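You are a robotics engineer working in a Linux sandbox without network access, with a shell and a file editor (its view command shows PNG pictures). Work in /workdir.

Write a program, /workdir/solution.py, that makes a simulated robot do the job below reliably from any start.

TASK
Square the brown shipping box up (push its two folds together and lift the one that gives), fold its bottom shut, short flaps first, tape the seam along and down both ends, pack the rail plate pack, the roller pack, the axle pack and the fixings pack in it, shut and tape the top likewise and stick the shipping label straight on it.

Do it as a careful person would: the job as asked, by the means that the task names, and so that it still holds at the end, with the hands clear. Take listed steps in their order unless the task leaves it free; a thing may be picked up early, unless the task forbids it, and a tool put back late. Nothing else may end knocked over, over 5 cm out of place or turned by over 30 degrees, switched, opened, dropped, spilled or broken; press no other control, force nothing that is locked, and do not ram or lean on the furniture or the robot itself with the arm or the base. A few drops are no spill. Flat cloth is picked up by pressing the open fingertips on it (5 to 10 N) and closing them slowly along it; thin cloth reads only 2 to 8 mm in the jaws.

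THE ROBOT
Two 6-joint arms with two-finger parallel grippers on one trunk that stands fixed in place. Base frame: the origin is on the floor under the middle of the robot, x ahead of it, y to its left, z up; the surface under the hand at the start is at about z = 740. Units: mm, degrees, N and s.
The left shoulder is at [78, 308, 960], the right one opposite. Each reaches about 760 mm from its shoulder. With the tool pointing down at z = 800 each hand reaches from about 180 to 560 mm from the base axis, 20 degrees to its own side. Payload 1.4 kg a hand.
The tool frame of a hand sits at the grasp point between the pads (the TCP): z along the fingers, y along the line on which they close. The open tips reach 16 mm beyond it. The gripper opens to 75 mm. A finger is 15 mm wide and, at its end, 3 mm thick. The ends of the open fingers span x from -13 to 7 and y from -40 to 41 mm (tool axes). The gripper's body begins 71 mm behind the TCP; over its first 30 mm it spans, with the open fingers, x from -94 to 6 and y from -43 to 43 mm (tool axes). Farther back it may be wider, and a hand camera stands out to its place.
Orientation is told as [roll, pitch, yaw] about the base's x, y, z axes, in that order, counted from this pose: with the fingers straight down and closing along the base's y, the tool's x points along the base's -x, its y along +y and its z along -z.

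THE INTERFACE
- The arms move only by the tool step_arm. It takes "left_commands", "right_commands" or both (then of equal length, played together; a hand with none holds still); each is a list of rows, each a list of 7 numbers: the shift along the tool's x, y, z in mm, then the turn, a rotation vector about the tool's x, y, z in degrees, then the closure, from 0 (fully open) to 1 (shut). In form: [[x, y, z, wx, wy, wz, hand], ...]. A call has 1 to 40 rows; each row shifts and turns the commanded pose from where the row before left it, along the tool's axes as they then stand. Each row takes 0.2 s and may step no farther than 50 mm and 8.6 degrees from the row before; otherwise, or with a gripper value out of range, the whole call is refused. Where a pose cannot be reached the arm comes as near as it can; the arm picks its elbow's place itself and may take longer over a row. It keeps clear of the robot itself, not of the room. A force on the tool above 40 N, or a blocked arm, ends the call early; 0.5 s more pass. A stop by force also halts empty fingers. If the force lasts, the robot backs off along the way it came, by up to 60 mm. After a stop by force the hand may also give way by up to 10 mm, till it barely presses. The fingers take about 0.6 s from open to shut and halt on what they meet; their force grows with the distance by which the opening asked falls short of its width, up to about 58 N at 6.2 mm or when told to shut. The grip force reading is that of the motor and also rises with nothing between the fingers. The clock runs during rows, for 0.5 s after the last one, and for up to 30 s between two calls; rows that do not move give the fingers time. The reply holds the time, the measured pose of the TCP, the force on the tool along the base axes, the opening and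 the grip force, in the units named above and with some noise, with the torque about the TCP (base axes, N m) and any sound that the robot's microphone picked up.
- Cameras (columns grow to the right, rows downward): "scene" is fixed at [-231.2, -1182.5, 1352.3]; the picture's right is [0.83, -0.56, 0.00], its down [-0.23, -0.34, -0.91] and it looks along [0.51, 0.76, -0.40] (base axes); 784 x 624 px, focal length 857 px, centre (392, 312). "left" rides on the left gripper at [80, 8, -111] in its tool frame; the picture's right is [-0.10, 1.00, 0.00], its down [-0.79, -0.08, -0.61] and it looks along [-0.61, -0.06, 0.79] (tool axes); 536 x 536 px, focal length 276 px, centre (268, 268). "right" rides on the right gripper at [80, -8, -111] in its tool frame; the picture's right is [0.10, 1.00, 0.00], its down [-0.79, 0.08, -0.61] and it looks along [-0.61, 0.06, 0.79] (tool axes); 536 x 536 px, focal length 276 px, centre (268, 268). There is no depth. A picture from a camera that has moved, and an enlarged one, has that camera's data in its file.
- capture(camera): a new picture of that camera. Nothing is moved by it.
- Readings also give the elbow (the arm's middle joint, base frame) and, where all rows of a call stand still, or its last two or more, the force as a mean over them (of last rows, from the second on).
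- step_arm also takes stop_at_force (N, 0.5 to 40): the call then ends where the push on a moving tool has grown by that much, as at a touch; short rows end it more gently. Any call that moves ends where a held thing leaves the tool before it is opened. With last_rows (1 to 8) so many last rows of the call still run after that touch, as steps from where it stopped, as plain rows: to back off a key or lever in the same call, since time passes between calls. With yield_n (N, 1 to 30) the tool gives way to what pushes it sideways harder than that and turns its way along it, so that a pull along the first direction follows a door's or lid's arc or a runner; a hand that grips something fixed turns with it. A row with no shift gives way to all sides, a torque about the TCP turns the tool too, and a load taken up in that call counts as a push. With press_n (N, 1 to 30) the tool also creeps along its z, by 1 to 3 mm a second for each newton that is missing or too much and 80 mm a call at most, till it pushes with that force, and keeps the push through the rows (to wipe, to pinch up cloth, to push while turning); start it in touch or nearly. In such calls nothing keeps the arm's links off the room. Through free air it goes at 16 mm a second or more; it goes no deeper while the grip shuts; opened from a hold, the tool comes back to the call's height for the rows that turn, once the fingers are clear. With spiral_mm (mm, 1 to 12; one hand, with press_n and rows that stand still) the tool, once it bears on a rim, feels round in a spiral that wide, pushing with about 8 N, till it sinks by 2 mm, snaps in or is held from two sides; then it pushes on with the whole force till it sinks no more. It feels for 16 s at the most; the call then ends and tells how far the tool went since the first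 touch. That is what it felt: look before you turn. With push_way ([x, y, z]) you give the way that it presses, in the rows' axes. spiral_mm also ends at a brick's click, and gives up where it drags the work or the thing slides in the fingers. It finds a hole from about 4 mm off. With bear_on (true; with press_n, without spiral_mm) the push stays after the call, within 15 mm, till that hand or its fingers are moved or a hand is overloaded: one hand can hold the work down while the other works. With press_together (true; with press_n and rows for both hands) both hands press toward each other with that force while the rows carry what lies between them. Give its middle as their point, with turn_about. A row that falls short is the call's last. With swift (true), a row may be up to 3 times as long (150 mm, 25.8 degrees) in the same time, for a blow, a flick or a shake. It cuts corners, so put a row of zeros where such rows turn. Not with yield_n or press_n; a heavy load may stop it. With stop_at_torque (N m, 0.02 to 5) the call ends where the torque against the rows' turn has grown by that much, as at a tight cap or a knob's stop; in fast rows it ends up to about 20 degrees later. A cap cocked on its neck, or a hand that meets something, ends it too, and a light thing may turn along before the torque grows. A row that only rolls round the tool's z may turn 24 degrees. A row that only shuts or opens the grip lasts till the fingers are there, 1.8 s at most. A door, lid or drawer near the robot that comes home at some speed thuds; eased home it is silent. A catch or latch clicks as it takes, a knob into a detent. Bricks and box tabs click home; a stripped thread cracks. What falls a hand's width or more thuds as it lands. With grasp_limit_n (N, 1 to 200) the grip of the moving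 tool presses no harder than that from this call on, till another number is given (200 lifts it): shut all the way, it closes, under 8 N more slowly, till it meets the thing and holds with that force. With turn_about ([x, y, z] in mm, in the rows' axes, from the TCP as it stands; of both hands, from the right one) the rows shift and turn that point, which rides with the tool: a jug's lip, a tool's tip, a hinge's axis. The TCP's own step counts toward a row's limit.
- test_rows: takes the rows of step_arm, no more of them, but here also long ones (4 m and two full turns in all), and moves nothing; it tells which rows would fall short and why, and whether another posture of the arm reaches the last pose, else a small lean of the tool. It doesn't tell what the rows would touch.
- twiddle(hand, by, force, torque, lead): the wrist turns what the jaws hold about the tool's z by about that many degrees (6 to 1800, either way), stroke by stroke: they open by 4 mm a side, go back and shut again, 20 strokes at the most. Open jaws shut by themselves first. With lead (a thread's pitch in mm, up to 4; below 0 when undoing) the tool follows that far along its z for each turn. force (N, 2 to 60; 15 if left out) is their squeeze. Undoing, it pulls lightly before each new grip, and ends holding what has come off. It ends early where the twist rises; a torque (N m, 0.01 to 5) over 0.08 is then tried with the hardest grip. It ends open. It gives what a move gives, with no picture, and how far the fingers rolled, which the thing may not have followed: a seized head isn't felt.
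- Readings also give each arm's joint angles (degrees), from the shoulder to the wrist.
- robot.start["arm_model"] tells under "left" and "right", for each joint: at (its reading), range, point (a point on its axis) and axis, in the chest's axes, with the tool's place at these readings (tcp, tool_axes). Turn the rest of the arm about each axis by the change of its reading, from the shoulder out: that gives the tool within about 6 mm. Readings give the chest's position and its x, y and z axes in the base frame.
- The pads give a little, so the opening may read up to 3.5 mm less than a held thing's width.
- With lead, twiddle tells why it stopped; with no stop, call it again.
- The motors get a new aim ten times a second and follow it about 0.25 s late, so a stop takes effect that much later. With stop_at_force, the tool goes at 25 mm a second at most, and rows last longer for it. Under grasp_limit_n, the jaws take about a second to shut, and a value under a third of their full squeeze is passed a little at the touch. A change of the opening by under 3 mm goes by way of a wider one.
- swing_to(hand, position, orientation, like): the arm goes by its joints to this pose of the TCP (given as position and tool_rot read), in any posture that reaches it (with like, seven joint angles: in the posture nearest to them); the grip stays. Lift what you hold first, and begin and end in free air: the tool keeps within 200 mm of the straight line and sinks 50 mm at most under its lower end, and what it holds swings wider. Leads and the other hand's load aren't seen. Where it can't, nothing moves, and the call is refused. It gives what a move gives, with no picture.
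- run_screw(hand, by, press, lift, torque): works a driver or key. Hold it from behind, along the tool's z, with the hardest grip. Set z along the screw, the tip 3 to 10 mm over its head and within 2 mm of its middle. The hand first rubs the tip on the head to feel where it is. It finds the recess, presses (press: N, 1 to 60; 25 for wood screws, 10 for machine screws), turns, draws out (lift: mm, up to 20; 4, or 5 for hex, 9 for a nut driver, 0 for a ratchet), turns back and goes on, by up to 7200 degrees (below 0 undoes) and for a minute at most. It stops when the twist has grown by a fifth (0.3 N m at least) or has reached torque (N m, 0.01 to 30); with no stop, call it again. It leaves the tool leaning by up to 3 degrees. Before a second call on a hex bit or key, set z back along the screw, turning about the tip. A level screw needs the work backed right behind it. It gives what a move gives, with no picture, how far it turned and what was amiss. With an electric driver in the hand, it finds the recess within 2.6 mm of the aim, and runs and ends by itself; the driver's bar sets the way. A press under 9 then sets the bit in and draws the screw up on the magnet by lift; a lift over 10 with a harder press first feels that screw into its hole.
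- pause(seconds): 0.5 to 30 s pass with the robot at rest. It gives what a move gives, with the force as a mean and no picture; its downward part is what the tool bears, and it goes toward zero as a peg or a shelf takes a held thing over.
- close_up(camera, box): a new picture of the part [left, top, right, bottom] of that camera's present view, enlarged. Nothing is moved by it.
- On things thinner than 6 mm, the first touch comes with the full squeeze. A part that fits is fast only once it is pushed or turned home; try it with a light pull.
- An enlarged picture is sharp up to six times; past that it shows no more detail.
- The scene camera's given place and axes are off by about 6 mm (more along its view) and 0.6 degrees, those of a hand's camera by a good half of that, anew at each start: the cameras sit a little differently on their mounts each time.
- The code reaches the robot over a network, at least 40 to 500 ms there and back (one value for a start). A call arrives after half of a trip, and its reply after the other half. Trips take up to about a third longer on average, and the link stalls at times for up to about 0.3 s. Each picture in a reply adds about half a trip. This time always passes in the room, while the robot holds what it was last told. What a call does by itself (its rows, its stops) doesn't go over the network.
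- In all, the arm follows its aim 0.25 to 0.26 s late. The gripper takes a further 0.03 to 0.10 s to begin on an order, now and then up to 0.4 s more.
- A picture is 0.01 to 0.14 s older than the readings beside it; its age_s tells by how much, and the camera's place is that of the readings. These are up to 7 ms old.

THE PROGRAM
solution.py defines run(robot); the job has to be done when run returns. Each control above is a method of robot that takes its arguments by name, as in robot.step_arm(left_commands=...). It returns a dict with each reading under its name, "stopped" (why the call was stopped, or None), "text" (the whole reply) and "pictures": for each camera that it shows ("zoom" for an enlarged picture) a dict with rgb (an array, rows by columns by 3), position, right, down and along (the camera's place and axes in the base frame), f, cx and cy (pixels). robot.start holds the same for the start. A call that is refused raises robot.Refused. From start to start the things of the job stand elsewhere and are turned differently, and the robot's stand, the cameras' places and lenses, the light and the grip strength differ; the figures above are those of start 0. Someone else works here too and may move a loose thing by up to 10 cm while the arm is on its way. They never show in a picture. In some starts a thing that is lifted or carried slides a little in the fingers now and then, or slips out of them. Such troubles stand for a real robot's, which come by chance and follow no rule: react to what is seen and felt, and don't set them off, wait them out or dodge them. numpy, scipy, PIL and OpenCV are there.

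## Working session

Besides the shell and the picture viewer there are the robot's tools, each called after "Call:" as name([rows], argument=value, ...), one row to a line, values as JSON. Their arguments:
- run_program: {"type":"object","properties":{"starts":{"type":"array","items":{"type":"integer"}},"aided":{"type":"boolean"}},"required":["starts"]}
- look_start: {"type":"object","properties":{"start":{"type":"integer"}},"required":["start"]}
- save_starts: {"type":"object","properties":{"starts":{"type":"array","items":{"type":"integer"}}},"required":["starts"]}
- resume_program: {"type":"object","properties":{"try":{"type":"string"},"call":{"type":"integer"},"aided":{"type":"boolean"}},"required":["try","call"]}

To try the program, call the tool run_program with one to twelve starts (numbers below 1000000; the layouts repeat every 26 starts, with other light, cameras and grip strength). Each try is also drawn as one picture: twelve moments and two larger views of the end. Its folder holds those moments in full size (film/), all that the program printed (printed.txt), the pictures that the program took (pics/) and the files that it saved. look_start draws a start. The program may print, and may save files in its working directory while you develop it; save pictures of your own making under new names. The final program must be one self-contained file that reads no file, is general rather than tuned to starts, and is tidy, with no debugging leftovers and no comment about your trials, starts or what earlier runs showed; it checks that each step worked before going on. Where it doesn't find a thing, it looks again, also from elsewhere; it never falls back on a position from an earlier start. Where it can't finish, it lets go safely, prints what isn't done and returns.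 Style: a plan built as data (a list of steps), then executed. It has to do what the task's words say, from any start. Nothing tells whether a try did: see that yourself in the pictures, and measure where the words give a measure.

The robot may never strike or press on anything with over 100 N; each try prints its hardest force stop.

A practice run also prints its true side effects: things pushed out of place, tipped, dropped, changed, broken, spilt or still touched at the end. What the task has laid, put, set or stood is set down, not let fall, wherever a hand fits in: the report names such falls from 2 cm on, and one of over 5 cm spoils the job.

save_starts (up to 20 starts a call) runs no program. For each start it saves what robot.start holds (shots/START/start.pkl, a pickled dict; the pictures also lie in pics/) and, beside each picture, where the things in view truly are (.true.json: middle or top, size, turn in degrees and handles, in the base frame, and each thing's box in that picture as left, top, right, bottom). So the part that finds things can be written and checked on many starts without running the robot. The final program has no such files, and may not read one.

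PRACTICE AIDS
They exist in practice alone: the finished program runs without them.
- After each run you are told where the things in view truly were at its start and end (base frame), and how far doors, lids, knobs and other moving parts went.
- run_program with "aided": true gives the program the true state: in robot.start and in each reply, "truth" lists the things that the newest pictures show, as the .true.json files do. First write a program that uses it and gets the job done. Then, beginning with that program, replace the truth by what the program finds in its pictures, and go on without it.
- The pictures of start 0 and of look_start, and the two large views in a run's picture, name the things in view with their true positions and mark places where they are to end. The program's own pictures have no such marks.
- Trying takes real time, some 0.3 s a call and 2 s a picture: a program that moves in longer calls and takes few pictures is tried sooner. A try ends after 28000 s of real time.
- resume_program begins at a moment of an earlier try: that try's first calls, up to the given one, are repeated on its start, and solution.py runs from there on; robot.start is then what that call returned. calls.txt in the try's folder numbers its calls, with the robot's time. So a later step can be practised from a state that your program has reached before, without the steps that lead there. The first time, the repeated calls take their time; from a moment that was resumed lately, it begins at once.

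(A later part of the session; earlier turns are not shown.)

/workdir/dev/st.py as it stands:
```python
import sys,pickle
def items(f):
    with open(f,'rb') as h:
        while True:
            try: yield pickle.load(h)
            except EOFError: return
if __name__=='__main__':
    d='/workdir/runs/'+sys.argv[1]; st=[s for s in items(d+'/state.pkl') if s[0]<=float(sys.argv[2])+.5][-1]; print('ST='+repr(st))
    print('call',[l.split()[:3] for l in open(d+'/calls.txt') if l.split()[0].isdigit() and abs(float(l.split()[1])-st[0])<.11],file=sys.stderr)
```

```bash
cd /workdir && cat dev/v.py dev/sub.py && sed -n 1,200p dev/lib3.py && cat dev/sum.py
```

```text
# offline replay of the finders: exec(open('dev/v.py').read()); for t,name,args in vcalls('057_start28','find_gun'): ...
exec(open('/workdir/dev/off.py').read())
import json,os,pickle
from st import items
RUN=[None]
def load_picture(d):
    fs=sorted((f for f in glob.glob('/workdir/runs/%s/pics/*.png'%RUN[0]) if '/000_' not in f),key=lambda f:int(os.path.basename(f).split('_')[0])); f=fs[d['index']]
    data=json.load(open(f[:-3]+'json')); data['rgb']=cv2.imread(f)[...,::-1].copy()
    arm=None
    if d['side']!='scene': arm=Arm(d['side']); arm.set_errors(d['errors'])
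    p=Picture(data,d['cast'],arm,np.vstack([ARM_FEET,d['balls']])); p.camera=d['camera']; p.file=f; return p
def unplain(o):
    if isinstance(o,tuple):
        if o[0]=='np': return np.array(o[1]) if o[1]!=[] else np.zeros((0,4))
        if o[0]=='Picture': return load_picture(unplain(o[1]))
        x=object.__new__(globals()[o[0]]); x.__dict__.update(unplain(o[1])); return x
    if isinstance(o,dict): return {k:unplain(v) for k,v in o.items()}
    return [unplain(v) for v in o] if isinstance(o,list) else o
def vcalls(run,name=None,t0=0,t1=1e9):
    RUN[0]=run
    for it in items('/workdir/runs/%s/vision.pkl'%run):
        if (name is None or it[1]==name) and t0-.5<=it[0]<=t1+.5: RUN[0]=run; yield it[0],it[1],unplain(list(it[2:]))
def state(run,t):
    st=[s for s in items('/workdir/runs/%s/state.pkl'%run) if s[0]<=t+.5][-1]
    arms,scene,casts,errors,gauge=unplain(list(st[1:]))
    for k,v in Scene().__dict__.items(): scene.__dict__.setdefault(k,v)
    g=object.__new__(Rig); g.left,g.right=g.arms=Arm('left'),Arm('right'); g.command,g.aim,g.squeeze={},{},{}
    for A,(c,a,s,o,l,e) in zip(g.arms,arms): g.command[A],g.aim[A],g.squeeze[A],A.opening,A.load=c,a,s,o,l; A.set_errors(e)
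    g.at=lambda A:g.aim[A]
    return NS(rig=g,scene=scene,time=st[0])
def show(ims,cols=3,w=520,labels=None,out='tmp/m1.png'): montage(ims,'/workdir/'+out,cols,w,labels)
I=lambda v: ','.join('%d' % round(x) for x in v)
def call_picture(run,call):
    t=[float(l.split()[1]) for l in open('/workdir/runs/%s/calls.txt'%run) if l.split()[0]==str(call)][0]
    st=[s for s in items('/workdir/runs/%s/state.pkl'%run) if s[0]<=t+.01][-1]; job=state(run,st[0]-.49)
    eyes=object.__new__(Eyes); eyes.rig=job.rig; _,_,eyes.casts,eyes.errors,_=unplain(list(st[1:]))
    k=[int(l.split()[0]) for l in open('/workdir/runs/%s/calls.txt'%run) if 'capture' in l or 'close_up' in l].index(call); f=sorted((f for f in glob.glob('/workdir/runs/%s/pics/*.png'%run) if '/000_' not in f),key=lambda f:int(os.path.basename(f).split('_')[0]))[k]; data=json.load(open(f[:-3]+'json')); data['rgb']=cv2.imread(f)[...,::-1].copy()
    arm=min((None,*job.rig.arms),key=lambda A: norm(vec(*data['position'])-((job.rig.at(A)@MOUNTS[A.side])[:3,3] if A else (-231,-1182,1352))))
    p=eyes.picture(data,arm); p.file=f; return job,p
def sub(f,*pairs):
    f='/workdir/'+f; s=open(f).read()
    for a,b in pairs:
        assert a in s,(f,a); s=s.replace(a,b)
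    open(f,'w').write(s)
def cut(f,a,b,new):
    """replace from marker a up to (not including) marker b (None = end)"""
    f='/workdir/'+f; s=open(f).read(); i=s.index(a); j=len(s) if b is None else s.index(b,i+1)
    open(f,'w').write(s[:i]+new+s[j:])


# ---- dev harness
import pickle, time, builtins, sys, traceback
np.set_printoptions(precision=1, suppress=True, linewidth=170)
JOB=[None]; TRUE={}; GAUGE=[np.eye(4)]; T0=time.time(); NPIC=[0]
def now(): return JOB[0].rig.reply['time'] if JOB[0] else 0
def log(*a,f='log.txt'):
    for name in {f,'moves.txt'}:
        with open(name,'a') as h: builtins.print('%.0f'%now(),*a,file=h)
def print(*a):
    tb=sys.exc_info()[2]; log('!!',*a,'@'+'>'.join(x.name for x in traceback.extract_tb(tb)[1:] if x.name[0]!='_') if tb else '')
I=lambda v: ','.join('%d' % round(x) for x in v)
def things(t):
    if isinstance(t, dict): t = t.get('things', t)
    return {x['name'].replace('brown shipping box ', ''): x for x in t or []}
def note_truth(r):
    for k,v in things(r.get('truth')).items(): TRUE[k]=dict(v,at=now())
def fresh(k): return k in TRUE and TRUE[k]['at']>=now()-.01
def true_state():
    t=TRUE; g=lambda k: '%d'%t[k]['now'] if fresh(k) and 'now' in t[k] else '?'
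    w=g('left wall') if g('left wall')!='?' else g('right wall')
    fl=lambda e: '/'.join(g('%s %s flap'%(k,e)) for k in ('left','right','back','front'))
    return 'W%s b%s t%s'%(w,fl('bottom'),fl('top')) if t else ''
def true_middle():
    t=TRUE
    for a,b in (('left wall','right wall'),('brown shipping box','back wall')):
        if fresh(a) and fresh(b):
            yaw=heading(np.subtract(t['right wall']['centre'],t['left wall']['centre'])) if a=='left wall' else t['brown shipping box']['yaw']
            return flat_pose(*np.add(t[a]['centre'],t[b]['centre'])/2,wrap(yaw+80,180)-80)
def true_roll():
    for s in SIDES:
        if fresh(s+' wall') and fresh(s+' top flap') and TRUE[s+' top flap']['now']<20:
            d=np.subtract(TRUE[s+' top flap']['centre'],TRUE[s+' wall']['centre']); return ['r%d'%(round(heading((-np.sign(d[0])*-norm(d[:2]),-d[2]))/2)*2%360)]
    return []
def true_frame(k): return flat_pose(*TRUE[k]['centre'],TRUE[k]['yaw']) if fresh(k) else None
def err(mine,true,per=360):
    if true is None or mine is None: return ''
    d=place_of(GAUGE[0]@mine)-place_of(true); return 'err %s'%I([d[0],d[1],wrap(d[2],per)])
def plain(o):
    if isinstance(o,np.ndarray): return ('np',o.tolist())
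    if isinstance(o,(Box,Scene,Load)): return (type(o).__name__,plain(o.__dict__))
    if isinstance(o,Picture): return ('Picture',plain(dict(index=o.index,cast=o.cast,camera=o.camera,balls=o.balls.round(1),side=camera_name(o.arm),errors=o.arm.errors if o.arm else 0)))
    if isinstance(o,dict): return {k:plain(v) for k,v in o.items()}
    if isinstance(o,(list,tuple)): return [plain(v) for v in o]
    return o.item() if isinstance(o,np.generic) else o
def unplain(o):
    if isinstance(o,tuple):
        if o[0]=='np': return np.array(o[1]) if o[1]!=[] else np.zeros((0,4))
        if o[0]=='Picture': return load_picture(unplain(o[1]))
        x=object.__new__(globals()[o[0]]); x.__dict__.update(unplain(o[1])); return x
    if isinstance(o,dict): return {k:unplain(v) for k,v in o.items()}
    return [unplain(v) for v in o] if isinstance(o,list) else o
def record(f,*item):
    with open(f,'ab') as h: pickle.dump((now(),*plain(item)),h)
def save_state(job):
    g=job.rig; record('state.pkl',[[g.command[A],g.aim[A],g.squeeze[A],A.opening,A.load,A.errors] for A in g.arms],job.scene,job.eyes.casts,job.eyes.errors,GAUGE[0])
def restore(robot,st):
    if not all(k in (robot.start.get('pictures') or {}) for k in ('scene','left','right')): robot.start['pictures']={k:robot.capture(camera=k)['pictures'][k] for k in ('scene','left','right')}; NPIC[0]=3
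    job=Job(robot); g=job.rig; arms,job.scene,job.eyes.casts,job.eyes.errors,GAUGE[0]=unplain(list(st[1:]))
    for k,v in Scene().__dict__.items(): job.scene.__dict__.setdefault(k,v)
    for A,(c,a,s,o,l,e) in zip(g.arms,arms): g.command[A],g.aim[A],g.squeeze[A],A.opening,A.load=c,a,s,o,l; A.set_errors(e)
    return job
def hook(owner,name):
    def deco(f):
        old=getattr(owner,name) if owner else globals()[name]
        def _w(*a,**k): return f(old,*a,**k)
        setattr(owner,name,_w) if owner else globals().__setitem__(name,_w)
    return deco
@hook(Job,'__init__')
def _h(old,job,robot): old(job,robot); JOB[0]=job; note_truth(robot.start)
@hook(Job,'manages')
def _h(old,job,action,*a):
    log('==',action.__name__,*[x for x in a if not isinstance(x,list)],'(%d)'%(time.time()-T0))
    try: return old(job,action,*a)
    except Exception: log('CRASH',traceback.format_exc()[-900:]); raise
@hook(Picture,'balance')
def _h(old,p,cast): old(p,cast); p.cast=np.array(cast)
@hook(Eyes,'shoot')
def _h(old,eyes,*a):
    robot=eyes.rig.robot
    class Spy:
        def __getattr__(s,k):
            def call(**kw): r=getattr(robot,k)(**kw); note_truth(r); return r
            return call
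    eyes.rig.robot=Spy()
    try: p=old(eyes,*a)
    finally: eyes.rig.robot=robot
    p.index=NPIC[0]; NPIC[0]+=1; return p
@hook(Rig,'move')
def _h(old,g,paths,*a,**k):
    f=sys._getframe(2); tag=f.f_code.co_name[:9]
    try: old(g,paths,*a,**k)
    finally:
        note_truth(g.reply); job=JOB[0]; save_state(job); s=job.scene; F=s.box.frame if s.box is not None else np.eye(4)
        if tag in('square_bo','squeeze'): F=s.box.base
        snd=[l for l in g.reply['text'].splitlines() if 'heard' in l.lower()]; m=true_middle()
        full=true_state().split()+true_roll()+([I([*(inverse(GAUGE[0])@m)[:3,3],place_of(m)[2]])] if m is not None else []); st=' '.join(w for w in full if w not in getattr(log,'st',())); log.st=full
        log(tag,*['%s %s F%s'%(A.side[0].upper(),I(apply(inverse(F),g.tip(A) if A.load.name!='gun' else (g.at(A)@inverse(A.load.grip))[:3,3])),I(F[:3,:3].T@g.force(A))) for A in paths],'| '+st if st else '',*snd,f='moves.txt')
        if 'out of reach' in g.reply['text']: log('!! text',[l for l in g.reply['text'].splitlines() if 'out of reach' in l][0][:250])
        if any(w in ' '.join(snd) for w in ('thud','crack')): log('!! sound',tag,*snd)
LAST=[None]
@hook(None,'fit')
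def _h(old,*a,**k): LAST[0]=r=old(*a,**k); return r
Q=lambda: 'q%.2f/%.1f'%(LAST[0][1],max(LAST[0][2][:3]))
@hook(None,'calibrate')
def _h(old,eyes,pictures,*a):
    record('vision.pkl','calibrate',pictures); F=old(eyes,pictures,*a); T=true_frame('brown shipping box')
    if F is not None and T is not None: GAUGE[0]=pose(level(apply(T,85*EX)-apply(F,85*EX)))
    log('calibrated',Q(),I(GAUGE[0][:2,3]),*[I(a.errors[3:7]) for a in eyes.rig.arms]); return F
def finder(name,say):
    @hook(None,name)
    def _h(old,*a):
        record('vision.pkl',name,*a); r=old(*a); log(' ',name[5:] if 'find' in name else name,len(a[0]) if isinstance(a[0],list) else '',*(['NONE',Q(),[x for x in a if isinstance(x,str)]] if r is None else say(r,*a))); return r
finder('find_pack',lambda r,p,name,*a:(name[:4],I(place_of(r)),err(r,true_frame(name+' pack'),180),Q()))
finder('find_gun',lambda r,*a:(I(place_of(r)),err(r@pose((-139,52,0)),true_frame('red tape gun')),Q()))
finder('find_feeder',lambda r,*a:(I(place_of(r)),err(r@pose(rot=turn(EZ,-90)),true_frame('shipping label')),Q()))
finder('find_box',lambda r,*a:('T%d'%r.turns,I(place_of(r.frame)),'s%d'%r.skew,I(r.upper.values()),err(r.frame,true_middle()),Q(),true_state()))
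finder('find_in_hand',lambda r,p,name,s,grip:(name[:4],I(r[:3,3]-grip[:3,3]),I(to_rotvec(grip[:3,:3].T@r[:3,:3]))))
finder('taped',lambda r,*a:(r,))
@hook(None,'fit_on_table')
def _h(old,pics,colour,solids,guesses,*a,**k):
    r=old(pics,colour,solids,guesses,*a,**k); who=sys._getframe(2).f_code.co_name
    if who in('centre_in_box','<lambda>'):
        record('vision.pkl','fit_on_table',pics,colour,solids,guesses,*a); log('  lies',colour[:4],'NONE' if r is None else I(place_of(inverse(guesses[0])@r)),Q())
    return r
@hook(None,'find_board')
def _h(old,table,flat): r=old(table,flat); log('  board',I(place_of(r)),'edges',I(find_table_edges(table))); return r
@hook(None,'choose')
def _h(old,arm,*a,**k):
    p,r=best_posture(arm,*a,**k); log('  choose',arm.side,round(r),I(p),f='log.txt' if r<5 else 'moves.txt')
    if r<-8: raise Trouble("the %s arm has no room for this" % arm.side)
    return p
@hook(None,'plan_pinning')
def _h(old,job,box,tries):
    r=old(job,box,tries)
    if tries>100: log('  pin',round(r[1]),I(r[0]))
    return r
def steps(job,first,last=99):
    for text,*step in PLAN[first:last]:
        if not job.gets_through(*step): log('!! FAILED',text); return False
    log('DONE'); return True
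def explain(g,arm,goal,blocks):
    out=[]; o=g.other(arm).shape(g.at(g.other(arm)))[0]
    for e in (g.aim[arm],goal):
        b,sp=arm.shape(e); c=clearances(b,blocks); k=int(c.argmin()); B=min(blocks,key=lambda x:clearances(b[k:k+1],[x])[0])
        out.append('[q%s spare%d ball%d:%d vs %s other%d]'%(I(arm.joints(e)-arm.errors[:6]),sp,k,c[k],I(B[1]),between(b,o)))
    return ' '.join(out)
@hook(Rig,'travel')
def _h(old,g,arm,goal,blocks,*a):
    try: old(g,arm,goal,blocks,*a)
    except Trouble as t:
        if 'free way' in str(t): log('!! why',explain(g,arm,goal,blocks))
        raise
# summary of a run: troubles, bad sightings, last step.  python3 dev/sum.py 058 [N lines]
import sys,glob,re
for d in sorted(glob.glob('/workdir/runs/%s*'%sys.argv[1])):
    L=open(d+'/log.txt').read().splitlines(); out=[]; step=''; seen={}
    for l in L:
        m=re.search(r'err (-?\d+),(-?\d+),(-?\d+)',l); h=re.search(r'in_hand +\w+ (\S+) (\S+)$',l)
        if ' == ' in l: step=l; continue
        bad='!!' in l or 'CRASH' in l or 'NONE' in l or 'Error' in l or (m and max(abs(int(x)) for x in m.groups())>7) or (h and 'NONE' not in l and max(abs(int(x)) for x in ','.join(h.groups()).split(','))>5)
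        c=re.search(r'choose \w+ (-?\d+)',l)
        if bad or (c and int(c.group(1))<0):
            l=re.sub(r'\(the readings are.*measured one|; the commanded pose is now the measured one|Trouble: ','',l); l=re.sub(r'(Not done: [^;]*);.*',r'\1',l); l=re.sub(' +',' ',l)
            key=re.sub(r'[-\d.]+','',l); seen[key]=seen.get(key,0)+1
            if seen[key]<=2: out.append(l[:170])
    print('##',d.split('/')[-1],step); print('\n'.join(out[:int((sys.argv+[12])[2])]))
```

```bash
cd /workdir && cat src/k_square.py src/l_carry.py src/o_label.py
```

```text
# ---------------------------------------------------------------- squaring the box up

TIP_CORNERS = np.array([(x, y, 0) for x in (-7, 7) for y in (-3, 3)], float)
WEDGE = vec(-45, 0, -23)  # the hollow of the fingers' sloping edge
UPRIGHT, OVERBENT = 97, 135


def touching(point, normal, axes):
    """The pose in which the shut fingertips touch a surface at a point."""
    return tip_at(point + normal * np.max(TIP_CORNERS @ axes.T @ -normal), axes)


def rising_fold(angle):
    """Where the right fold is, in the flat box's frame, when the short walls stand at an angle."""
    return vec(HALF_LENGTH + 2 * HALF_WIDTH * cos(angle) + CARD * sin(angle), 0, CARD + (2 * HALF_WIDTH + 2) * sin(angle))


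def backing_pose(flat, angle, away, up, lean_y, roll):
    """The left fingertips stand on the table behind the left fold; they lean back as the walls rise, to push at the crease itself."""
    axes = pointing(ramp(angle, (8, 12), (30, 44.5)), lean_y, roll)
    return flat @ touching(vec(FLAT_ENDS[0] - 5 - away, 0, up), EZ, axes)


def lifting_pose(flat, angle, hook, away, up, lean_x, lean_y, late_x, late_y):
    """The right fingers carry the fold on their flat side (hook 0), roll round (1) and take it in their hollow (2).

    Also tells with which of their points they touch it."""
    rolled, depth = min(hook, 1), ramp(angle, (20, 60), (CARD, 24))
    axes = pointing(lean_x + rolled * (late_x - lean_x), lean_y + rolled * (late_y - lean_y), 90 * rolled)
    beside = vec(-1 - 28 * sin(90 * rolled), (2 + 0.3 * depth) * cos(90 * rolled), TIP[2] - depth)
    contact = beside + (hook - rolled) * (WEDGE - beside)
    return flat @ tip_at(rising_fold(angle) + (away, 0, up + (1 - rolled) * 7 * abs(sin(lean_y))), axes, contact), contact


def plan_squaring(job, start):
    """How the hands are to lean, how far from the middle of the folds they take hold,
    and where the box must be shoved so that it clears the other things when it leans over."""
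    left, right = job.rig.arms
    blocks, flat, things = job.scene.blocks("box"), job.scene.box.base, job.scene.blocks("box", "table")
    for shove in range(0, 121, 15):
        shoved = flat @ pose(shove * EX)
        if all(clearances(speckle(panel), things).min() > 10 for angle in (UPRIGHT, 115, OVERBENT) for panel in tube(shoved, angle).blocks()[:3]):
            break
    for aside in (0, -16, -32):
        backs, lifts = ([((frame @ pose(aside * EY), angle, *stage, 0), blocks + tube(frame, angle).blocks()) for frame, angle, *stage in stages] for stages in (
            [(flat, UPRIGHT, 0), (flat, start, 15), (shoved, UPRIGHT, 0)],
            [(flat, start, 0, 14), (flat, 55, 0, 0), (flat, UPRIGHT, 0, 0), (flat, UPRIGHT, 2, 0), (shoved, OVERBENT, 2, 0), (shoved, 85, 2, 15)]))

        def backing_cases(*lean):
            cases = [(backing_pose(*stage, *lean), near) for stage, near in backs]
            return cases + [(left.pressing(tool, push * flat[:3, 0] - 8 * EZ), STAND_BLOCKS) for tool, _ in cases[:2] for push in (6, 16)]

        backing, left_room = best_posture(left, backing_cases, [(-28, 5, 35), (-8, 0, 8)])
        lifting, right_room = best_posture(right, lambda *lean: [(right.unwound(lifting_pose(*stage, *lean)[0]), near) for stage, near in lifts],
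                                           [(-4, 0, 4), (-10, 12, 35), (-22, 0, 15), (-15, 0, 15)])
        yield min(left_room, right_room), backing, lifting, pose(aside * EY), shove
        if min(left_room, right_room) > 6:
            return


def square_box(job):
    """Pushes the two folds together, lifts the right one, and holds the walls past square until their creases have set."""
    rig, scene = job.rig, job.scene
    left, right = rig.arms
    clear_work_place(job)
    flat, start = scene.box.base, min(88 - scene.box.skew, 85)
    room, back_lean, lift_lean, aside, shove = max(plan_squaring(job, start), key=lambda plan: plan[0])
    if room < -8:
        raise Trouble("there is no room to square the box up")

    def backing(angle, away=0, up=0):
        return backing_pose(flat @ aside, angle, away, up, *back_lean)

    def lifting(angle, hook=0, push=0, down=0, away=0, up=0):
        tool, contact = lifting_pose(flat @ aside, angle, hook, away - ramp(push, (10, 20), (0, 20)), up, *lift_lean)
        return right.pressing(right.unwound(tool), -push * flat[:3, 0] - down * EZ, contact)

    def squeeze(*stages):
        rig.move({left: [left.pressing(backing(angle), 0.8 * push * flat[:3, 0] - ramp(push, (3, 12), (3, 8)) * EZ)
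                         for angle, _, push, _ in stages], right: [lifting(*stage) for stage in stages]}, speed=80, spin=40, rest=1)

    def sweep(angles):
        squeeze(*[(angle, 0, ramp(angle, (12, 18, 30, 50, 70), (19, 15, 10, 6.5, 4.5)), 0) for angle in angles if angle > start])

    def raise_to(angles):
        sweep(angles)
        got, wanted = (norm(apply(inverse(flat), tips)[::2] - (FLAT_ENDS[0], 0)) for tips in (rig.tip(right), apply(lifting(angles[-1]), TIP)))
        if got > wanted + 7:
            sweep(range(angles[-1], 10, -5))
        if not -30 < got - wanted <= 7:
            raise Trouble("the fold has not risen as it should")

    rig.travel(left, backing(start, 15 + start / 3, 50), scene.blocks(), 0)
    rig.travel(right, lifting(start, away=14, up=60), scene.blocks(), 0)
    flat = expect_box(job).base
    scene.doubts = [tube(flat, angle) for angle in (0, 20, 45, 70, 90)]
    rig.move({left: [backing(start, 12, 4), backing(start, 0, 2)], right: [lifting(start, away=14), lifting(start, away=6, up=-1)]}, speed=60)
    if start < 8:
        squeeze((0, 0, 0, 1), (0, 0, 12, 1.5), (8, 0, 16, 0), *[(angle, 0, 19, 0) for angle in range(8, 13)])
        rig.wait(2)
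    if start < 45:
        raise_to(range(15, 51, 5))
    raise_to((*range(55, 95, 5), UPRIGHT))
    squeeze(*[(UPRIGHT, hook, 4, 0) for hook in (0.25, 0.5, 0.75, 1)])
    right.opening = 55
    squeeze((UPRIGHT, 1, 4, 0), (UPRIGHT, 2, 4, 2))
    if shove:
        rig.move({left: left.pressing(backing(UPRIGHT, 2, 10), 4 * flat[:3, 0])})
        flat = flat @ pose(shove * EX)
        rig.move({left: left.pressing(backing(UPRIGHT, 2, 10), 5 * flat[:3, 0]), right: lifting(UPRIGHT, 2, 4, 2)}, speed=60)
    scene.box = tube(flat, 88)
    rig.move({right: [lifting(UPRIGHT + 5, 2, 4.5, 3), lifting(UPRIGHT + 5, 2, 4, 6)]}, rest=1)
    rig.move({left: [backing(UPRIGHT, 2, 5), backing(UPRIGHT, 34, 55)], right: [rig.aim[right], lifting(110, 2, 3.5, 6.5)]})
    rig.travel(left, lookout(left), scene.blocks("box") + tube(flat, 112).blocks())
    rig.move({right: [lifting(angle, 2, ramp(angle, (110, OVERBENT), (3.5, 1.5)), 6.5) for angle in range(110, OVERBENT + 1, 5)]}, speed=60, rest=1)
    rig.wait(20)
    rig.move({right: [lifting(angle, 2) for angle in range(OVERBENT, 84, -5)] + [lifting(80, 2, away=15), lifting(80, 2, away=30, up=50)]}, speed=80, rest=1)
    if abs(see_box(job).skew) > 8:
        raise Trouble("the box does not stay square")


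# ---------------------------------------------------------------- carrying and turning the box
# The box hangs between the shut left fingertips, a pivot, and the open right ones, which turn it.

CLAMP_FORCE, CLAMP_POINT, TUMBLE_HEIGHTS = 9.5, vec(6, 0, 16), vec(190, 215, 240)


def pivot_pose(axle, away, lean_x, lean_y, roll):
    return axle @ touching(vec(-END_WALL - away, 0, -5), -EX, pointing(lean_x, lean_y, roll))


def fork_pose(axle, away, cone, sweep):
    across = vec(0, cos(sweep), -sin(sweep))
    along, side = across * sin(cone) - EX * cos(cone), -across * cos(cone) - EX * sin(cone)
    return axle @ tip_at((END_WALL + away) * EX, np.column_stack([side, np.cross(along, side), along]), CLAMP_POINT)


def carry_stages(scene, box, goal, tumble):
    """The stages of a move of the box, as frames on its axle with its turn, and the room that the box has on its way."""
    toward_top = 26 * EY * (box.turns > 1)  # the hands have more room so, when the box stands on its bottom
    first, last = (state.frame @ pose(state.height * EZ + turn(EX, -90 * state.turns) @ toward_top) for state in (box, box.moved(goal, tumble)))
    hull, things = moved_balls(inverse(first) @ box.middle, box.hull()), scene.blocks("box", "table")
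    for lifted in TABLE + TUMBLE_HEIGHTS - norm(toward_top) if tumble else first[2, 3] + (vec(22, 100) if box.turns % 3 else vec(4)):
        high = [shifted(axle, (lifted - axle[2, 3]) * EZ) for axle in (first, last)]
        stages = [(first, 0.0), *((blend(*high, share), 90 * share * tumble) for share in np.linspace(0, 1, 7)), (last, 90.0 * tumble)]
        rooms = [min(clearances(moved_balls(axle @ pose(rot=turn(EX, lag - turned)), hull), things).min() for lag in {0, most_lag * tumble})
                 for (axle, turned), most_lag in zip(stages, (0, *[7.5] * 7, 3.5))]
        if min(rooms) > min(10, rooms[0] - 3, rooms[-1] - 3):
            break
    return stages, min(rooms[-1], min(rooms[1:]) + max(0, 15 - rooms[0]))


def plan_carry(job, box, goal, tumble):
    """The stages of a move of the box, the hands' poses for them, and the room left."""
    left, right = job.rig.arms
    after, blocks = box.moved(goal, tumble), job.scene.blocks("box")
    stages, box_room = carry_stages(job.scene, box, goal, tumble)
    checks = [(stages[i], away, blocks + state.blocks()) for i, state in ((0, box), (-1, after)) for away in (0, 40)]
    checks += [(stages[i], 0, blocks) for i in (1, 4, 7)]

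    def fork_cases(cone, sweep):
        for (axle, turned), away, near in checks:
            tool = fork_pose(axle, away, cone, sweep + turned)
            yield tool, near
            if near is blocks:
                yield right.pressing(tool, -CLAMP_FORCE * axle[:3, 0]), []

    pivot, left_room = best_posture(left, lambda *lean: [(pivot_pose(axle, away, *lean), near) for (axle, _), away, near in checks],
                                    [(38, 50, 62), (-25, 15, 45), (-50, 0, 50)], tries=40)
    sweeps = (65, 80, 110) if box.turns == 3 else (-15, 60 - 40 * tumble, 110)
    (cone, sweep), right_room = best_posture(right, fork_cases, [(22, 32, 42 if tumble else 82), sweeps], 75, tries=40)

    def hands(stage, away=0.0, force=0.0):
        axle, turned = stage
        return {left: left.pressing(pivot_pose(axle, away, *pivot), force * axle[:3, 0]),
                right: right.pressing(fork_pose(axle, away, cone, sweep + turned), -force * axle[:3, 0], CLAMP_POINT)}

    return stages, hands, min(left_room, right_room, box_room)


def together(moments):
    """Turns a list of poses by arm into lists of poses by arm."""
    return {arm: [moment[arm] for moment in moments] for arm in moments[0]}


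def carry_box(job, goal, tumble=False):
    rig, scene, box = job.rig, job.scene, job.scene.box
    stages, hands, room = plan_carry(job, box, goal, tumble)
    if room < -6:
        raise Trouble("there is no room to move the box")
    for arm, tool in hands(stages[0], 40).items():
        rig.travel(arm, tool, scene.blocks(), 75 * (arm is rig.right))
    box, scene.box_home = expect_box(job), goal
    stages = carry_stages(scene, box, goal, tumble)[0]
    rig.move(together([hands(stages[0]), hands(stages[0], 0, CLAMP_FORCE)]), speed=60, rest=1)
    scene.doubts = [box, box.moved(goal, tumble)]
    rig.move(together([hands(stage, 0, CLAMP_FORCE) for stage in stages[1:-1]]), speed=90, spin=22)
    axle, turned = stages[-1]
    rig.move(hands((shifted(axle, -2 * EZ), turned), 0, CLAMP_FORCE), speed=60, rest=1)
    rig.move(together([hands(stages[-1]), hands(stages[-1], 40)]), speed=60, rest=1)
    scene.box, scene.doubts = box.moved(goal, tumble), [box.moved(goal)] * tumble
    if see_box(job).turns != box.turns + tumble or strayed(goal, scene.box.frame, 35, 12):
        raise Trouble("the box has not arrived")


def box_places(scene, usual, shifts, skews):
    """Places for the box round a usual one, the best first; it may overhang the table's edge a little."""
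    places = [(max(usual[0], scene.front_edge + 85) + dx, usual[1] + dy, usual[2] + skew) for dx, dy, skew in itertools.product(range(-60, 31, 15), shifts, skews)]
    places = [place for place in places if place[0] >= scene.front_edge + 40]
    places.sort(key=lambda place: norm((vec(*place) - usual) * (1, 1, 4)) + 2 * max(0, scene.front_edge + 85 - place[0]))
    return [flat_pose(x, y, TABLE, yaw) for x, y, yaw in places]


def first_with_room(places, *measures):
    """The first place that has ample room by all measures, the cheapest of which comes first, or else the one with most."""
    best, most, ample = None, -8.0, 14.0
    for place in places:
        room = 99.0
        for measure in measures:
            if room > most + 2:
                room, ample = min(room, measure(place)), ample - (measure is measures[-1])
        if room > most + 2:
            best, most = place, room
        if most > ample:
            break
    if best is None:
        raise Trouble("there is no place with room for this")
    return best


def tumble_start(job, goal, places):
    """Where the box is slid first, so that there is room to roll it and it need not be held in the air for a long way."""
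    box = job.scene.box
    nearby = [blend(box.frame, goal, share) for share in (0.7, 0.55, 0.42, 0.3)]

    def sliding_room(place):
        return carry_stages(job.scene, box, place, False)[1]

    def rolling_room(place):
        return plan_carry(job, box.moved(place), goal, True)[2]

    if rolling_room(box.frame) < 1:
        return first_with_room(nearby + places, sliding_room, rolling_room)
    if gap(box.frame, goal)[0] < 175:
        return box.frame
    return next((place for place in nearby if sliding_room(place) > 12 and rolling_room(place) > 1), box.frame)


def turn_box(job, turns):
    """Rolls the box away from the robot, a quarter turn at a time, to where the hands can reach into it."""
    scene = job.scene
    while scene.box.turns < turns:
        if scene.box.turns == 0 and scene.box.skew > 15:
            square_box(job)
        box, places = scene.box, box_places(scene, (365, -20, -92), range(-140, 61, 20), (0, -8, 8))
        goal = first_with_room(places, lambda place: 490 - norm(place[:2, 3] - ARM_BASE["left"][:2]) if box.turns == 2 else 99,
                               lambda place: carry_stages(scene, box.moved(place), place, True)[1],
                               lambda place: plan_carry(job, box.moved(place), place, True)[2])
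        start = tumble_start(job, goal, places)
        if strayed(box.frame, start, 12, 5):
            carry_box(job, start)
        carry_box(job, goal, True)


# ---------------------------------------------------------------- the label

LABEL_PLACE, PINCH = vec(0, -44), 16.0  # its middle on the box's top, and how far the fingertips reach onto it
LABEL_SHAPE = CUBE[::2] * (*LABEL / 2, 0)


def pinch_pose(point, dip, manner):
    """The fingers, one above the other, point along x and dip by an angle; the manner tells which is on top and how they are swung aside."""
    side, swing = manner
    return tip_at(point, turn(EY, dip) @ turn(EZ, swing) @ tool_axes(EX, side * EZ))


def peeling_pose(scene, back, up, manner):
    return scene.feeder @ pinch_pose((PINCH - LABEL[0] / 2 - back, 0, LABEL_HEIGHT + up), 22, manner)


def laying_pose(box, angle, up, manner):
    """The label's free end lies where it is to stick, and the pinched end is raised by an angle."""
    free = LABEL[0] - PINCH
    return box.frame @ pinch_pose((*LABEL_PLACE + (LABEL[0] / 2 - 5 - free * cos(angle), 0), box.top + free * sin(angle) + up), 37, manner)


def plan_pinch(job, box):
    """The room that the left hand has to bring the label onto the box, and the best manner of pinching it."""
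    blocks = job.scene.blocks("box", "label") + box.blocks()

    def room(manner):
        stages = [peeling_pose(job.scene, *stage, manner) for stage in ((45, 8), (0, 0), (-20, 90))]
        stages += [laying_pose(box, *stage, manner) for stage in ((7, 0), (45, 50))]
        return min(20 + manner[0], posture_room(job.rig.left, [(tool, blocks) for tool in stages], 30)) - abs(manner[1]) / 5

    return max((room(manner), manner) for manner in itertools.product((1, -1), range(-30, 31, 10)))


def peel_label(job, manner):
    rig, scene, left = job.rig, job.scene, job.rig.left
    last = scene.feeder
    rig.travel(left, peeling_pose(scene, 45, 8, manner), scene.blocks(), 30)
    scene.feeder = seek(job, "label", job.eyes.look(apply(last, LABEL_SHAPE + LABEL_HEIGHT * EZ)), lambda pictures: find_feeder(pictures, last, scene.table), roam=False)
    if strayed(last, scene.feeder, 15, 6):
        raise Trouble("the label is no longer where it was")
    trim = rig.settle(left, peeling_pose(scene, 35, 2, manner))
    rig.move({left: trim @ peeling_pose(scene, 0, 0, manner)}, speed=50, rest=1)
    rig.grip(left, 200)
    rig.move({left: [trim @ peeling_pose(scene, *stage, manner) for stage in ((-3, 15), (-10, 35), (-20, 65), (-20, 100))]}, speed=30, rest=1)
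    left.load = Load("label", pinch_pose(PINCH * EX, 0, manner), balls=[(x, y, -x / 4, 14) for x in (30, 55, 80, 105) for y in (-26, 0, 26)])


def label_in_fingers(job):
    """The frame of the label's free end, with x along it."""
    left, third = job.rig.left, LABEL[0] / 3
    pinched = job.rig.at(left) @ inverse(left.load.grip)

    def joints(numbers):
        frames = [pinched @ flat_pose(*numbers[:4])]
        for bend in (*numbers[4:], 0):
            frames.append(frames[-1] @ pose(third * EX, turn(EY, bend)))
        return frames

    def shape(numbers):
        return [apply(frame, (LABEL_SHAPE + LABEL[0] / 2 * EX) * (1 / 3, 1, 1)) for frame in joints(numbers)[:3]]

    guess = (0, 0, 0, 0, 12, 4)
    numbers, borne, _ = fit(job.eyes.look(np.vstack(shape(guess)), cameras=(None, job.rig.right)), "white", shape, guess, (4, 4, 2, 3, 8, 4), (12, 7, 4, 3))
    if borne < 0.4:
        raise Trouble("the label is not in the fingers")
    return joints(numbers)[-1]


def stick_label(job):
    """The left hand peels the label off and lays it down from its free end; the right one pins that end, then dabs it all on."""
    rig, scene = job.rig, job.scene
    left, right = rig.arms
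    if plan_pinch(job, scene.box)[0] < 4:
        carry_box(job, first_with_room(box_places(scene, (380, -200, -62), range(-80, 1, 20), (0, -10, -20)),
                                       lambda place: plan_pinch(job, scene.box.moved(place))[0],
                                       lambda place: plan_carry(job, scene.box, place, False)[2]))
    manner = plan_pinch(job, scene.box)[1]

    def dabbing(along, up, *lean):
        return scene.box.frame @ touching(vec(*LABEL_PLACE + (along, 0), scene.box.top + up), EZ, pointing(*lean))

    def dab(along):
        rig.move({right: [dabbing(along, 20, *lean), dabbing(along, 0, *lean), right.pressing(dabbing(along, 0, *lean), -7 * EZ)]}, speed=60, rest=2)

    laying = left.shape(laying_pose(scene.box, 7, 0, manner))[0]
    lean = choose(right, lambda *lean: [(dabbing(42, 0, *lean), scene.blocks(), laying), (dabbing(-40, 0, *lean), scene.blocks())],
                  [(-40, -20, -5), (-10, 10, 30), (-90, -60, 0)])
    rig.travel(right, lookout(right), scene.blocks(), 0)
    peel_label(job, manner)
    rig.travel(left, laying_pose(scene.box, 45, 50, manner), scene.blocks("label"))
    rig.travel(right, dabbing(95, 80, *lean), scene.blocks("label"))
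    box = see_box(job)
    end = inverse(box.frame) @ laying_pose(box, 45, 50, manner) @ inverse(rig.aim[left]) @ label_in_fingers(job)
    trim = box.frame @ flat_pose(end[0, 3], LABEL_PLACE[1], 0, 0) @ inverse(box.frame @ flat_pose(*end[:2, 3], 0, heading(end[:3, 1]) - 90))
    rig.move({left: [trim @ laying_pose(box, *stage, manner) for stage in ((45, 30), (45, 0), (35, 0), (25, 0), (15, 0), (7, 0))]}, speed=35, rest=1)
    dab(42)
    left.load = Load()
    rig.jaws(left, 10)
    rig.move({left: [shifted(rig.aim[left], box.frame[:3, :3] @ way) for way in ((-24, 0, 0), (-59, 0, 18))]}, speed=30)
    rig.travel(left, lookout(left, 1), scene.blocks("label"))
    for last, along in ((42, 0), (0, -40)):
        rig.move({right: [dabbing(last, 0, *lean), dabbing(last, 20, *lean)]})
        dab(along)
    rig.move({right: [dabbing(-40, 0, *lean), dabbing(-40, 60, *lean)]}, rest=1)


def check_label(job):
    box = see_box(job)
    wanted = box.frame @ pose((*LABEL_PLACE, box.top))
    found = seek(job, "label", job.eyes.look(apply(wanted, LABEL_SHAPE)), lambda pictures: fit_on_table(pictures, "white", [LABEL_SHAPE], [wanted], (), (30, 14, 6, 3)))
    if strayed(wanted, found, 30, 8):
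        raise Trouble("the label is not straight")
```

```bash
cd /workdir && for d in runs/069_start*; do echo $d $(grep -E ' box [0-9]+ T' $d/log.txt | awk '{print $4 $6}' | uniq | tr '\n' ' ') $(grep -E ' box [0-9]+ T3' $d/log.txt | grep -o 'W[0-9]*' | uniq | tr '\n' ' '); done; grep -n -A14 'centre_in_box fixings' runs/069_start86/log.txt | head -40; cat src/f_eyes.py | sed -n 1,75p
```

```text
runs/069_start101 T0s88 T0s1 T0s0 T1s0 T1s1 T1s0 T1s1 T1s0 T1s1 T1s2 T2s-1 T3s-1 T3s-2 T3s-1 T3s-2 T3s0 T3s-1 T3s-2 T3s-1 T3s-2 W87 W88
runs/069_start116 T0s88 T0s0 T0s-1 T1s0 T1s1 T1s0 T1s1 T1s0 T1s1 T1s2 T2s-2 T3s-2 T3s-1 T3s-2 T3s-3 T3s-2 W87 W88
runs/069_start76 T0s88 T0s0 T1s0 T1s1 T1s0 T1s1 T1s0 T1s1 T2s-2 T3s-2 T3s-3 T3s0 T3s-1 T3s-2 T3s-3 T3s-2 W87 W88
runs/069_start77 T0s88 T0s0 T0s1 T1s0 T1s1 T1s0 T1s1 T1s2 T2s-2 T3s-2 T3s-3 T3s0 T3s-1 T3s0 T3s-1 T3s-3 T3s-2 T3s-1 T3s-2 T3s-3 W87 W88
runs/069_start78 T0s88 T0s-3 T0s-4 T0s-3 T0s-2 T1s-2 T1s0 T1s1 T1s2 T1s1 T2s-1 T3s-2 T3s-3 T3s-2 T3s-3 T3s-1 T3s-2 W87 W88
runs/069_start79 T0s88 T0s0 T1s0
runs/069_start81 T0s88 T0s-1 T0s-2 T0s-1 T1s-1 T1s0 T1s1 T1s0 T1s1 T1s0 T1s1 T2s-1 T2s-2 T3s-2 T3s-3 T3s-2 T3s-3 T3s-1 T3s0 T3s-1 T3s-2 T3s-1 T3s-2 T3s-1 T3s-2 W87 W88
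runs/069_start83 T0s88 T0s0 T0s-1 T0s0 T1s1 T1s0 T1s1 T1s0 T1s1 T2s-1 T3s-1 T3s-2 T3s-3 T3s-2 T3s-3 T3s-1 T3s-2 T3s-3 T3s-2 T3s-3 W87 W88
runs/069_start84 T0s88 T0s-2 T0s1 T0s3 T1s3 T1s2 T1s0 T1s1 T1s0 T1s1 T1s0 T1s1 T2s-1 T2s-2 T3s-2 T3s-3 T3s-2 T3s0 T3s-2 W87 W88
runs/069_start86 T0s88 T0s1 T0s0 T1s-1 T1s0 T2s-1 T3s-1 T3s-3 T3s-4 T3s-3 T3s-4 T3s-3 T3s0 T3s-1 T3s-2 T3s0 T3s-1 T3s0 T3s-1 T3s-2 W87
runs/069_start97 T0s88 T0s-2 T0s-3 T0s4 T0s6 T1s5 T1s4 T1s0 T1s1 T1s0 T1s1 T1s0 T1s1 T1s2 T1s1 T2s-1 T3s-2 T3s-3 T3s-2 T3s-3 T3s-1 T3s-2 T3s-3 T3s-2 W87 W88
runs/069_start98 T0s88 T0s-1 T0s0 T1s1 T1s2 T1s1 T1s2 T2s-2 T3s-2 T3s-1 T3s-2 W87 W88
106:739 == centre_in_box fixings (1346)
107-739   box 1 T3 366,-27,-93 s-4 0,0,0,0 err 3,-8,-1 q0.95/1.6 W87 b?/89/?/90 t0/0/1/0
108-739   lies fixi -5,1,0 q0.97/1.3
109-753   box 1 T3 366,-28,-93 s-4 0,0,0,0 err 2,-8,-1 q0.98/1.4 W87 b?/89/?/90 t0/-1/1/0
110-753   lies fixi -1,3,0 q0.89/1.4
111-753 == fold_short_flaps (1368)
112-759   box 3 T3 367,-18,-93 s-3 0,0,0,0 err 3,2,-1 q0.76/1.4 W87 b89/89/?/? t0/-1/1/0
113-782   box 3 T3 366,-23,-92 s0 90,90,0,0 err 2,-3,0 q0.66/1.3 W87 b89/89/?/? t92/65/0/0
114-782 !! Trouble: a short flap has not gone down far enough @fold_short_flaps
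115-782 == let_go (1421)
116-791 == look_again (1430)
117-791   box 3 T3 371,-23,-93 s0 0,0,0,0 err 7,-3,-1 q0.46/2.9 W87 b89/?/?/? t92/65/0/0
118-791 == see_gun (1434)
119-791   gun 3 601,-454,40 err 0,0,0 q0.96/2.3
120-791 == fold_short_flaps (1435)
# ---------------------------------------------------------------- the cameras

ARM_ERRORS = (0.5, 0.5, 0.5, 3, 3, 3, 10, 5, 4, 0.4, 0.5, 0.01, 2.5, 2.5, 5, 0.35, 0.35, 0.25)  # their usual sizes
MOUNTS = {name: pose((80.3, -8.1 * side, -110.5), camera_axes((0.098 * side, 0.995, 0), (-0.787, 0.077 * side, -0.612), (-0.609, 0.06 * side, 0.791)))
          for name, side in (("left", -1), ("right", 1))}
CAMERA_ERRORS = (6, 6, 12, 0.6, 0.6, 0.6)
ARM_FEET = np.array([(*(base - down * EZ), 42) for base in ARM_BASE.values() for down in (45, 85)])
CARD_COLOUR = (160, 133, 97)


def camera_name(arm):
    return arm.side if arm else "scene"


def colour_cast(rgb):
    smooth = cv2.GaussianBlur(rgb.astype(np.float32), (0, 0), 1)
    grey = smooth.mean(axis=2)
    pale = (smooth.min(axis=2) > 0.68 * smooth.max(axis=2)) & (grey > 70) & (smooth.max(axis=2) < 250)
    return np.median(smooth[pale] / grey[pale][:, None], axis=0)


class Eyes:
    """Takes pictures and knows from where."""

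    def __init__(self, rig):
        self.rig, self.first = rig, rig.robot.start["pictures"]
        self.casts = {name: colour_cast(data["rgb"]) for name, data in self.first.items()}
        self.errors = np.zeros(6)

    def locate(self, picture):
        """Sets where a picture was truly taken from."""
        arm = picture.arm
        if arm is None:
            picture.camera = picture.given @ small_pose(self.errors)
        else:
            tool = arm.against_load(arm.true_pose(picture.given @ inverse(MOUNTS[arm.side])), -FLEX)
            picture.camera = tool @ MOUNTS[arm.side] @ small_pose(arm.errors[12:])
        return picture

    def picture(self, data, arm):
        balls = np.vstack([ARM_FEET] + [each.shape(self.rig.at(each))[0][:ARM_COUNT] for each in self.rig.arms])
        return self.locate(Picture(data, self.casts[camera_name(arm)], arm, balls))

    def shoot(self, arm=None, window=None):
        """A picture by an arm's camera or the fixed one, or of a window in its view."""
        robot, name = self.rig.robot, camera_name(arm)
        reply = robot.capture(camera=name) if window is None else robot.close_up(camera=name, box=[int(edge) for edge in window])
        return self.picture(next(iter(reply["pictures"].values())), arm)

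    def look(self, points, margin=40.0, cameras=None):
        """Enlarged pictures by all the cameras that have some points in view."""
        pictures = []
        for arm in cameras or (None, *self.rig.arms):
            view = self.picture(self.first[camera_name(arm)], arm)
            if arm:
                view.camera = self.rig.at(arm) @ MOUNTS[arm.side]
            pixels, depth = view.project(points)
            if view.sees(points).mean() > 0.2 and depth.min() > 25:
                low, high = np.maximum(pixels.min(axis=0), 0), np.minimum(pixels.max(axis=0), view.size)
                half = view.size / 2 * max(0.25, *((high - low + 2 * margin * view.focal / depth.mean()) / view.size))
                middle = np.clip((low + high) / 2, half, view.size - half)
                pictures.append(self.shoot(arm, (*(middle - half), *(middle + half)) if half[0] < 0.4 * view.size[0] else None))
        return pictures


def flat_shape(numbers):
    """The panels of the flat box's upper layer."""
    frame, out = flat_pose(*numbers[:2], TABLE, numbers[2]), HALF_DEPTH + FLAP
    panels = [(-120.7, 50, -48, 48), (50, 290, -48, 48), (-117, 47, -out, out), (53, 286.3, -out, out)]
    return apply(frame, [[(u, v, ramp(u, (-120, 50), (7, 13.5))) for u in panel[:2] for v in panel[2:]] for panel in panels])


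def place_of(frame):
    return vec(*frame[:2, 3], heading(frame[:3, 0]))
```

```bash
cd /workdir && ls runs/069_start86 | head -20; ls runs/069_start86/pics | head -5; ls runs/069_start86/pics | grep -c true; cat runs/069_start86/printed.txt | head; grep -h -B1 ' lies ' runs/069_start*/log.txt | grep -o 'err [-0-9,]*\|lies.*' | paste - - | awk '{print $2,$4,$5}' | tr '\n' ';'
```

```text
calls.txt
film
film.png
log.txt
moves.txt
pics
printed.txt
solution.py
state.pkl
vision.pkl
000_left.json
000_left.png
000_right.json
000_right.png
000_scene.json
0
2,0,0 rail -8,3,0;3,1,0 rail 1,-3,-1;2,-3,0 roll -4,1,-1;1,-5,0 axle -3,3,1;1,-5,0 axle 2,2,1;2,-3,0 fixi -7,2,0;1,-3,0 fixi -7,1,0;2,-2,0 fixi -2,3,-1;1,0,0 whit -7,-8,0;4,-3,0 rail -4,-1,1;4,-4,0 roll 0,-2,0;3,-6,0 axle 0,1,1;3,-5,0 fixi -1,2,0;3,1,0 whit -11,-4,-2;1,-3,0 rail -4,1,1;1,-3,0 roll 2,-1,0;0,-5,0 axle 1,-1,0;1,-2,0 fixi -2,2,1;3,1,1 whit -9,-5,0;1,-2,0 rail 0,1,0;1,-3,0 roll 1,0,-1;0,-4,0 axle 2,-1,-1;1,-3,1 fixi 1,1,-1;2,0,1 whit -9,-8,-1;0,-1,0 rail 1,0,0;2,0,0 roll 0,0,0;1,-1,0 axle 3,0,1;2,1,1 fixi 0,2,0;2,0,0 whit -8,-7,-1;right; the roller;rail q1.00/1.3 err;roll q1.00/1.4 err;axle q0.79/1.4 err;fixi q0.89/1.4 err;whit q1.00/1.5 err;rail q1.00/1.3 err;rail q1.00/1.7 err;roll q0.75/1.2 err;axle q0.82/1.4 err;fixi q1.00/1.2 err;whit q1.00/1.4 err;rail q1.00/1.2 err;roll q1.00/1.1 err;axle q0.85/1.3 err;fixi q1.00/1.4 err;fixi q1.00/1.2 err;whit q1.00/1.5 err;rail q1.00/1.2 err;rail q1.00/1.3 err;roll q0.85/1.1 err;axle q0.82/1.3 err;fixi q0.97/1.3 err;fixi q0.89/1.4 err;rail q1.00/1.3 err;roll q0.83/1.2 err;axle q0.85/1.3 err;fixi q0.92/1.2 err;fixi q1.00/1.4 err;whit q1.00/1.4 err;rail q1.00/1.4 err;roll q0.82/1.2 err;axle q0.82/1.3 err;fixi q1.00/1.3 err;whit q1.00/1.4 ;
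```

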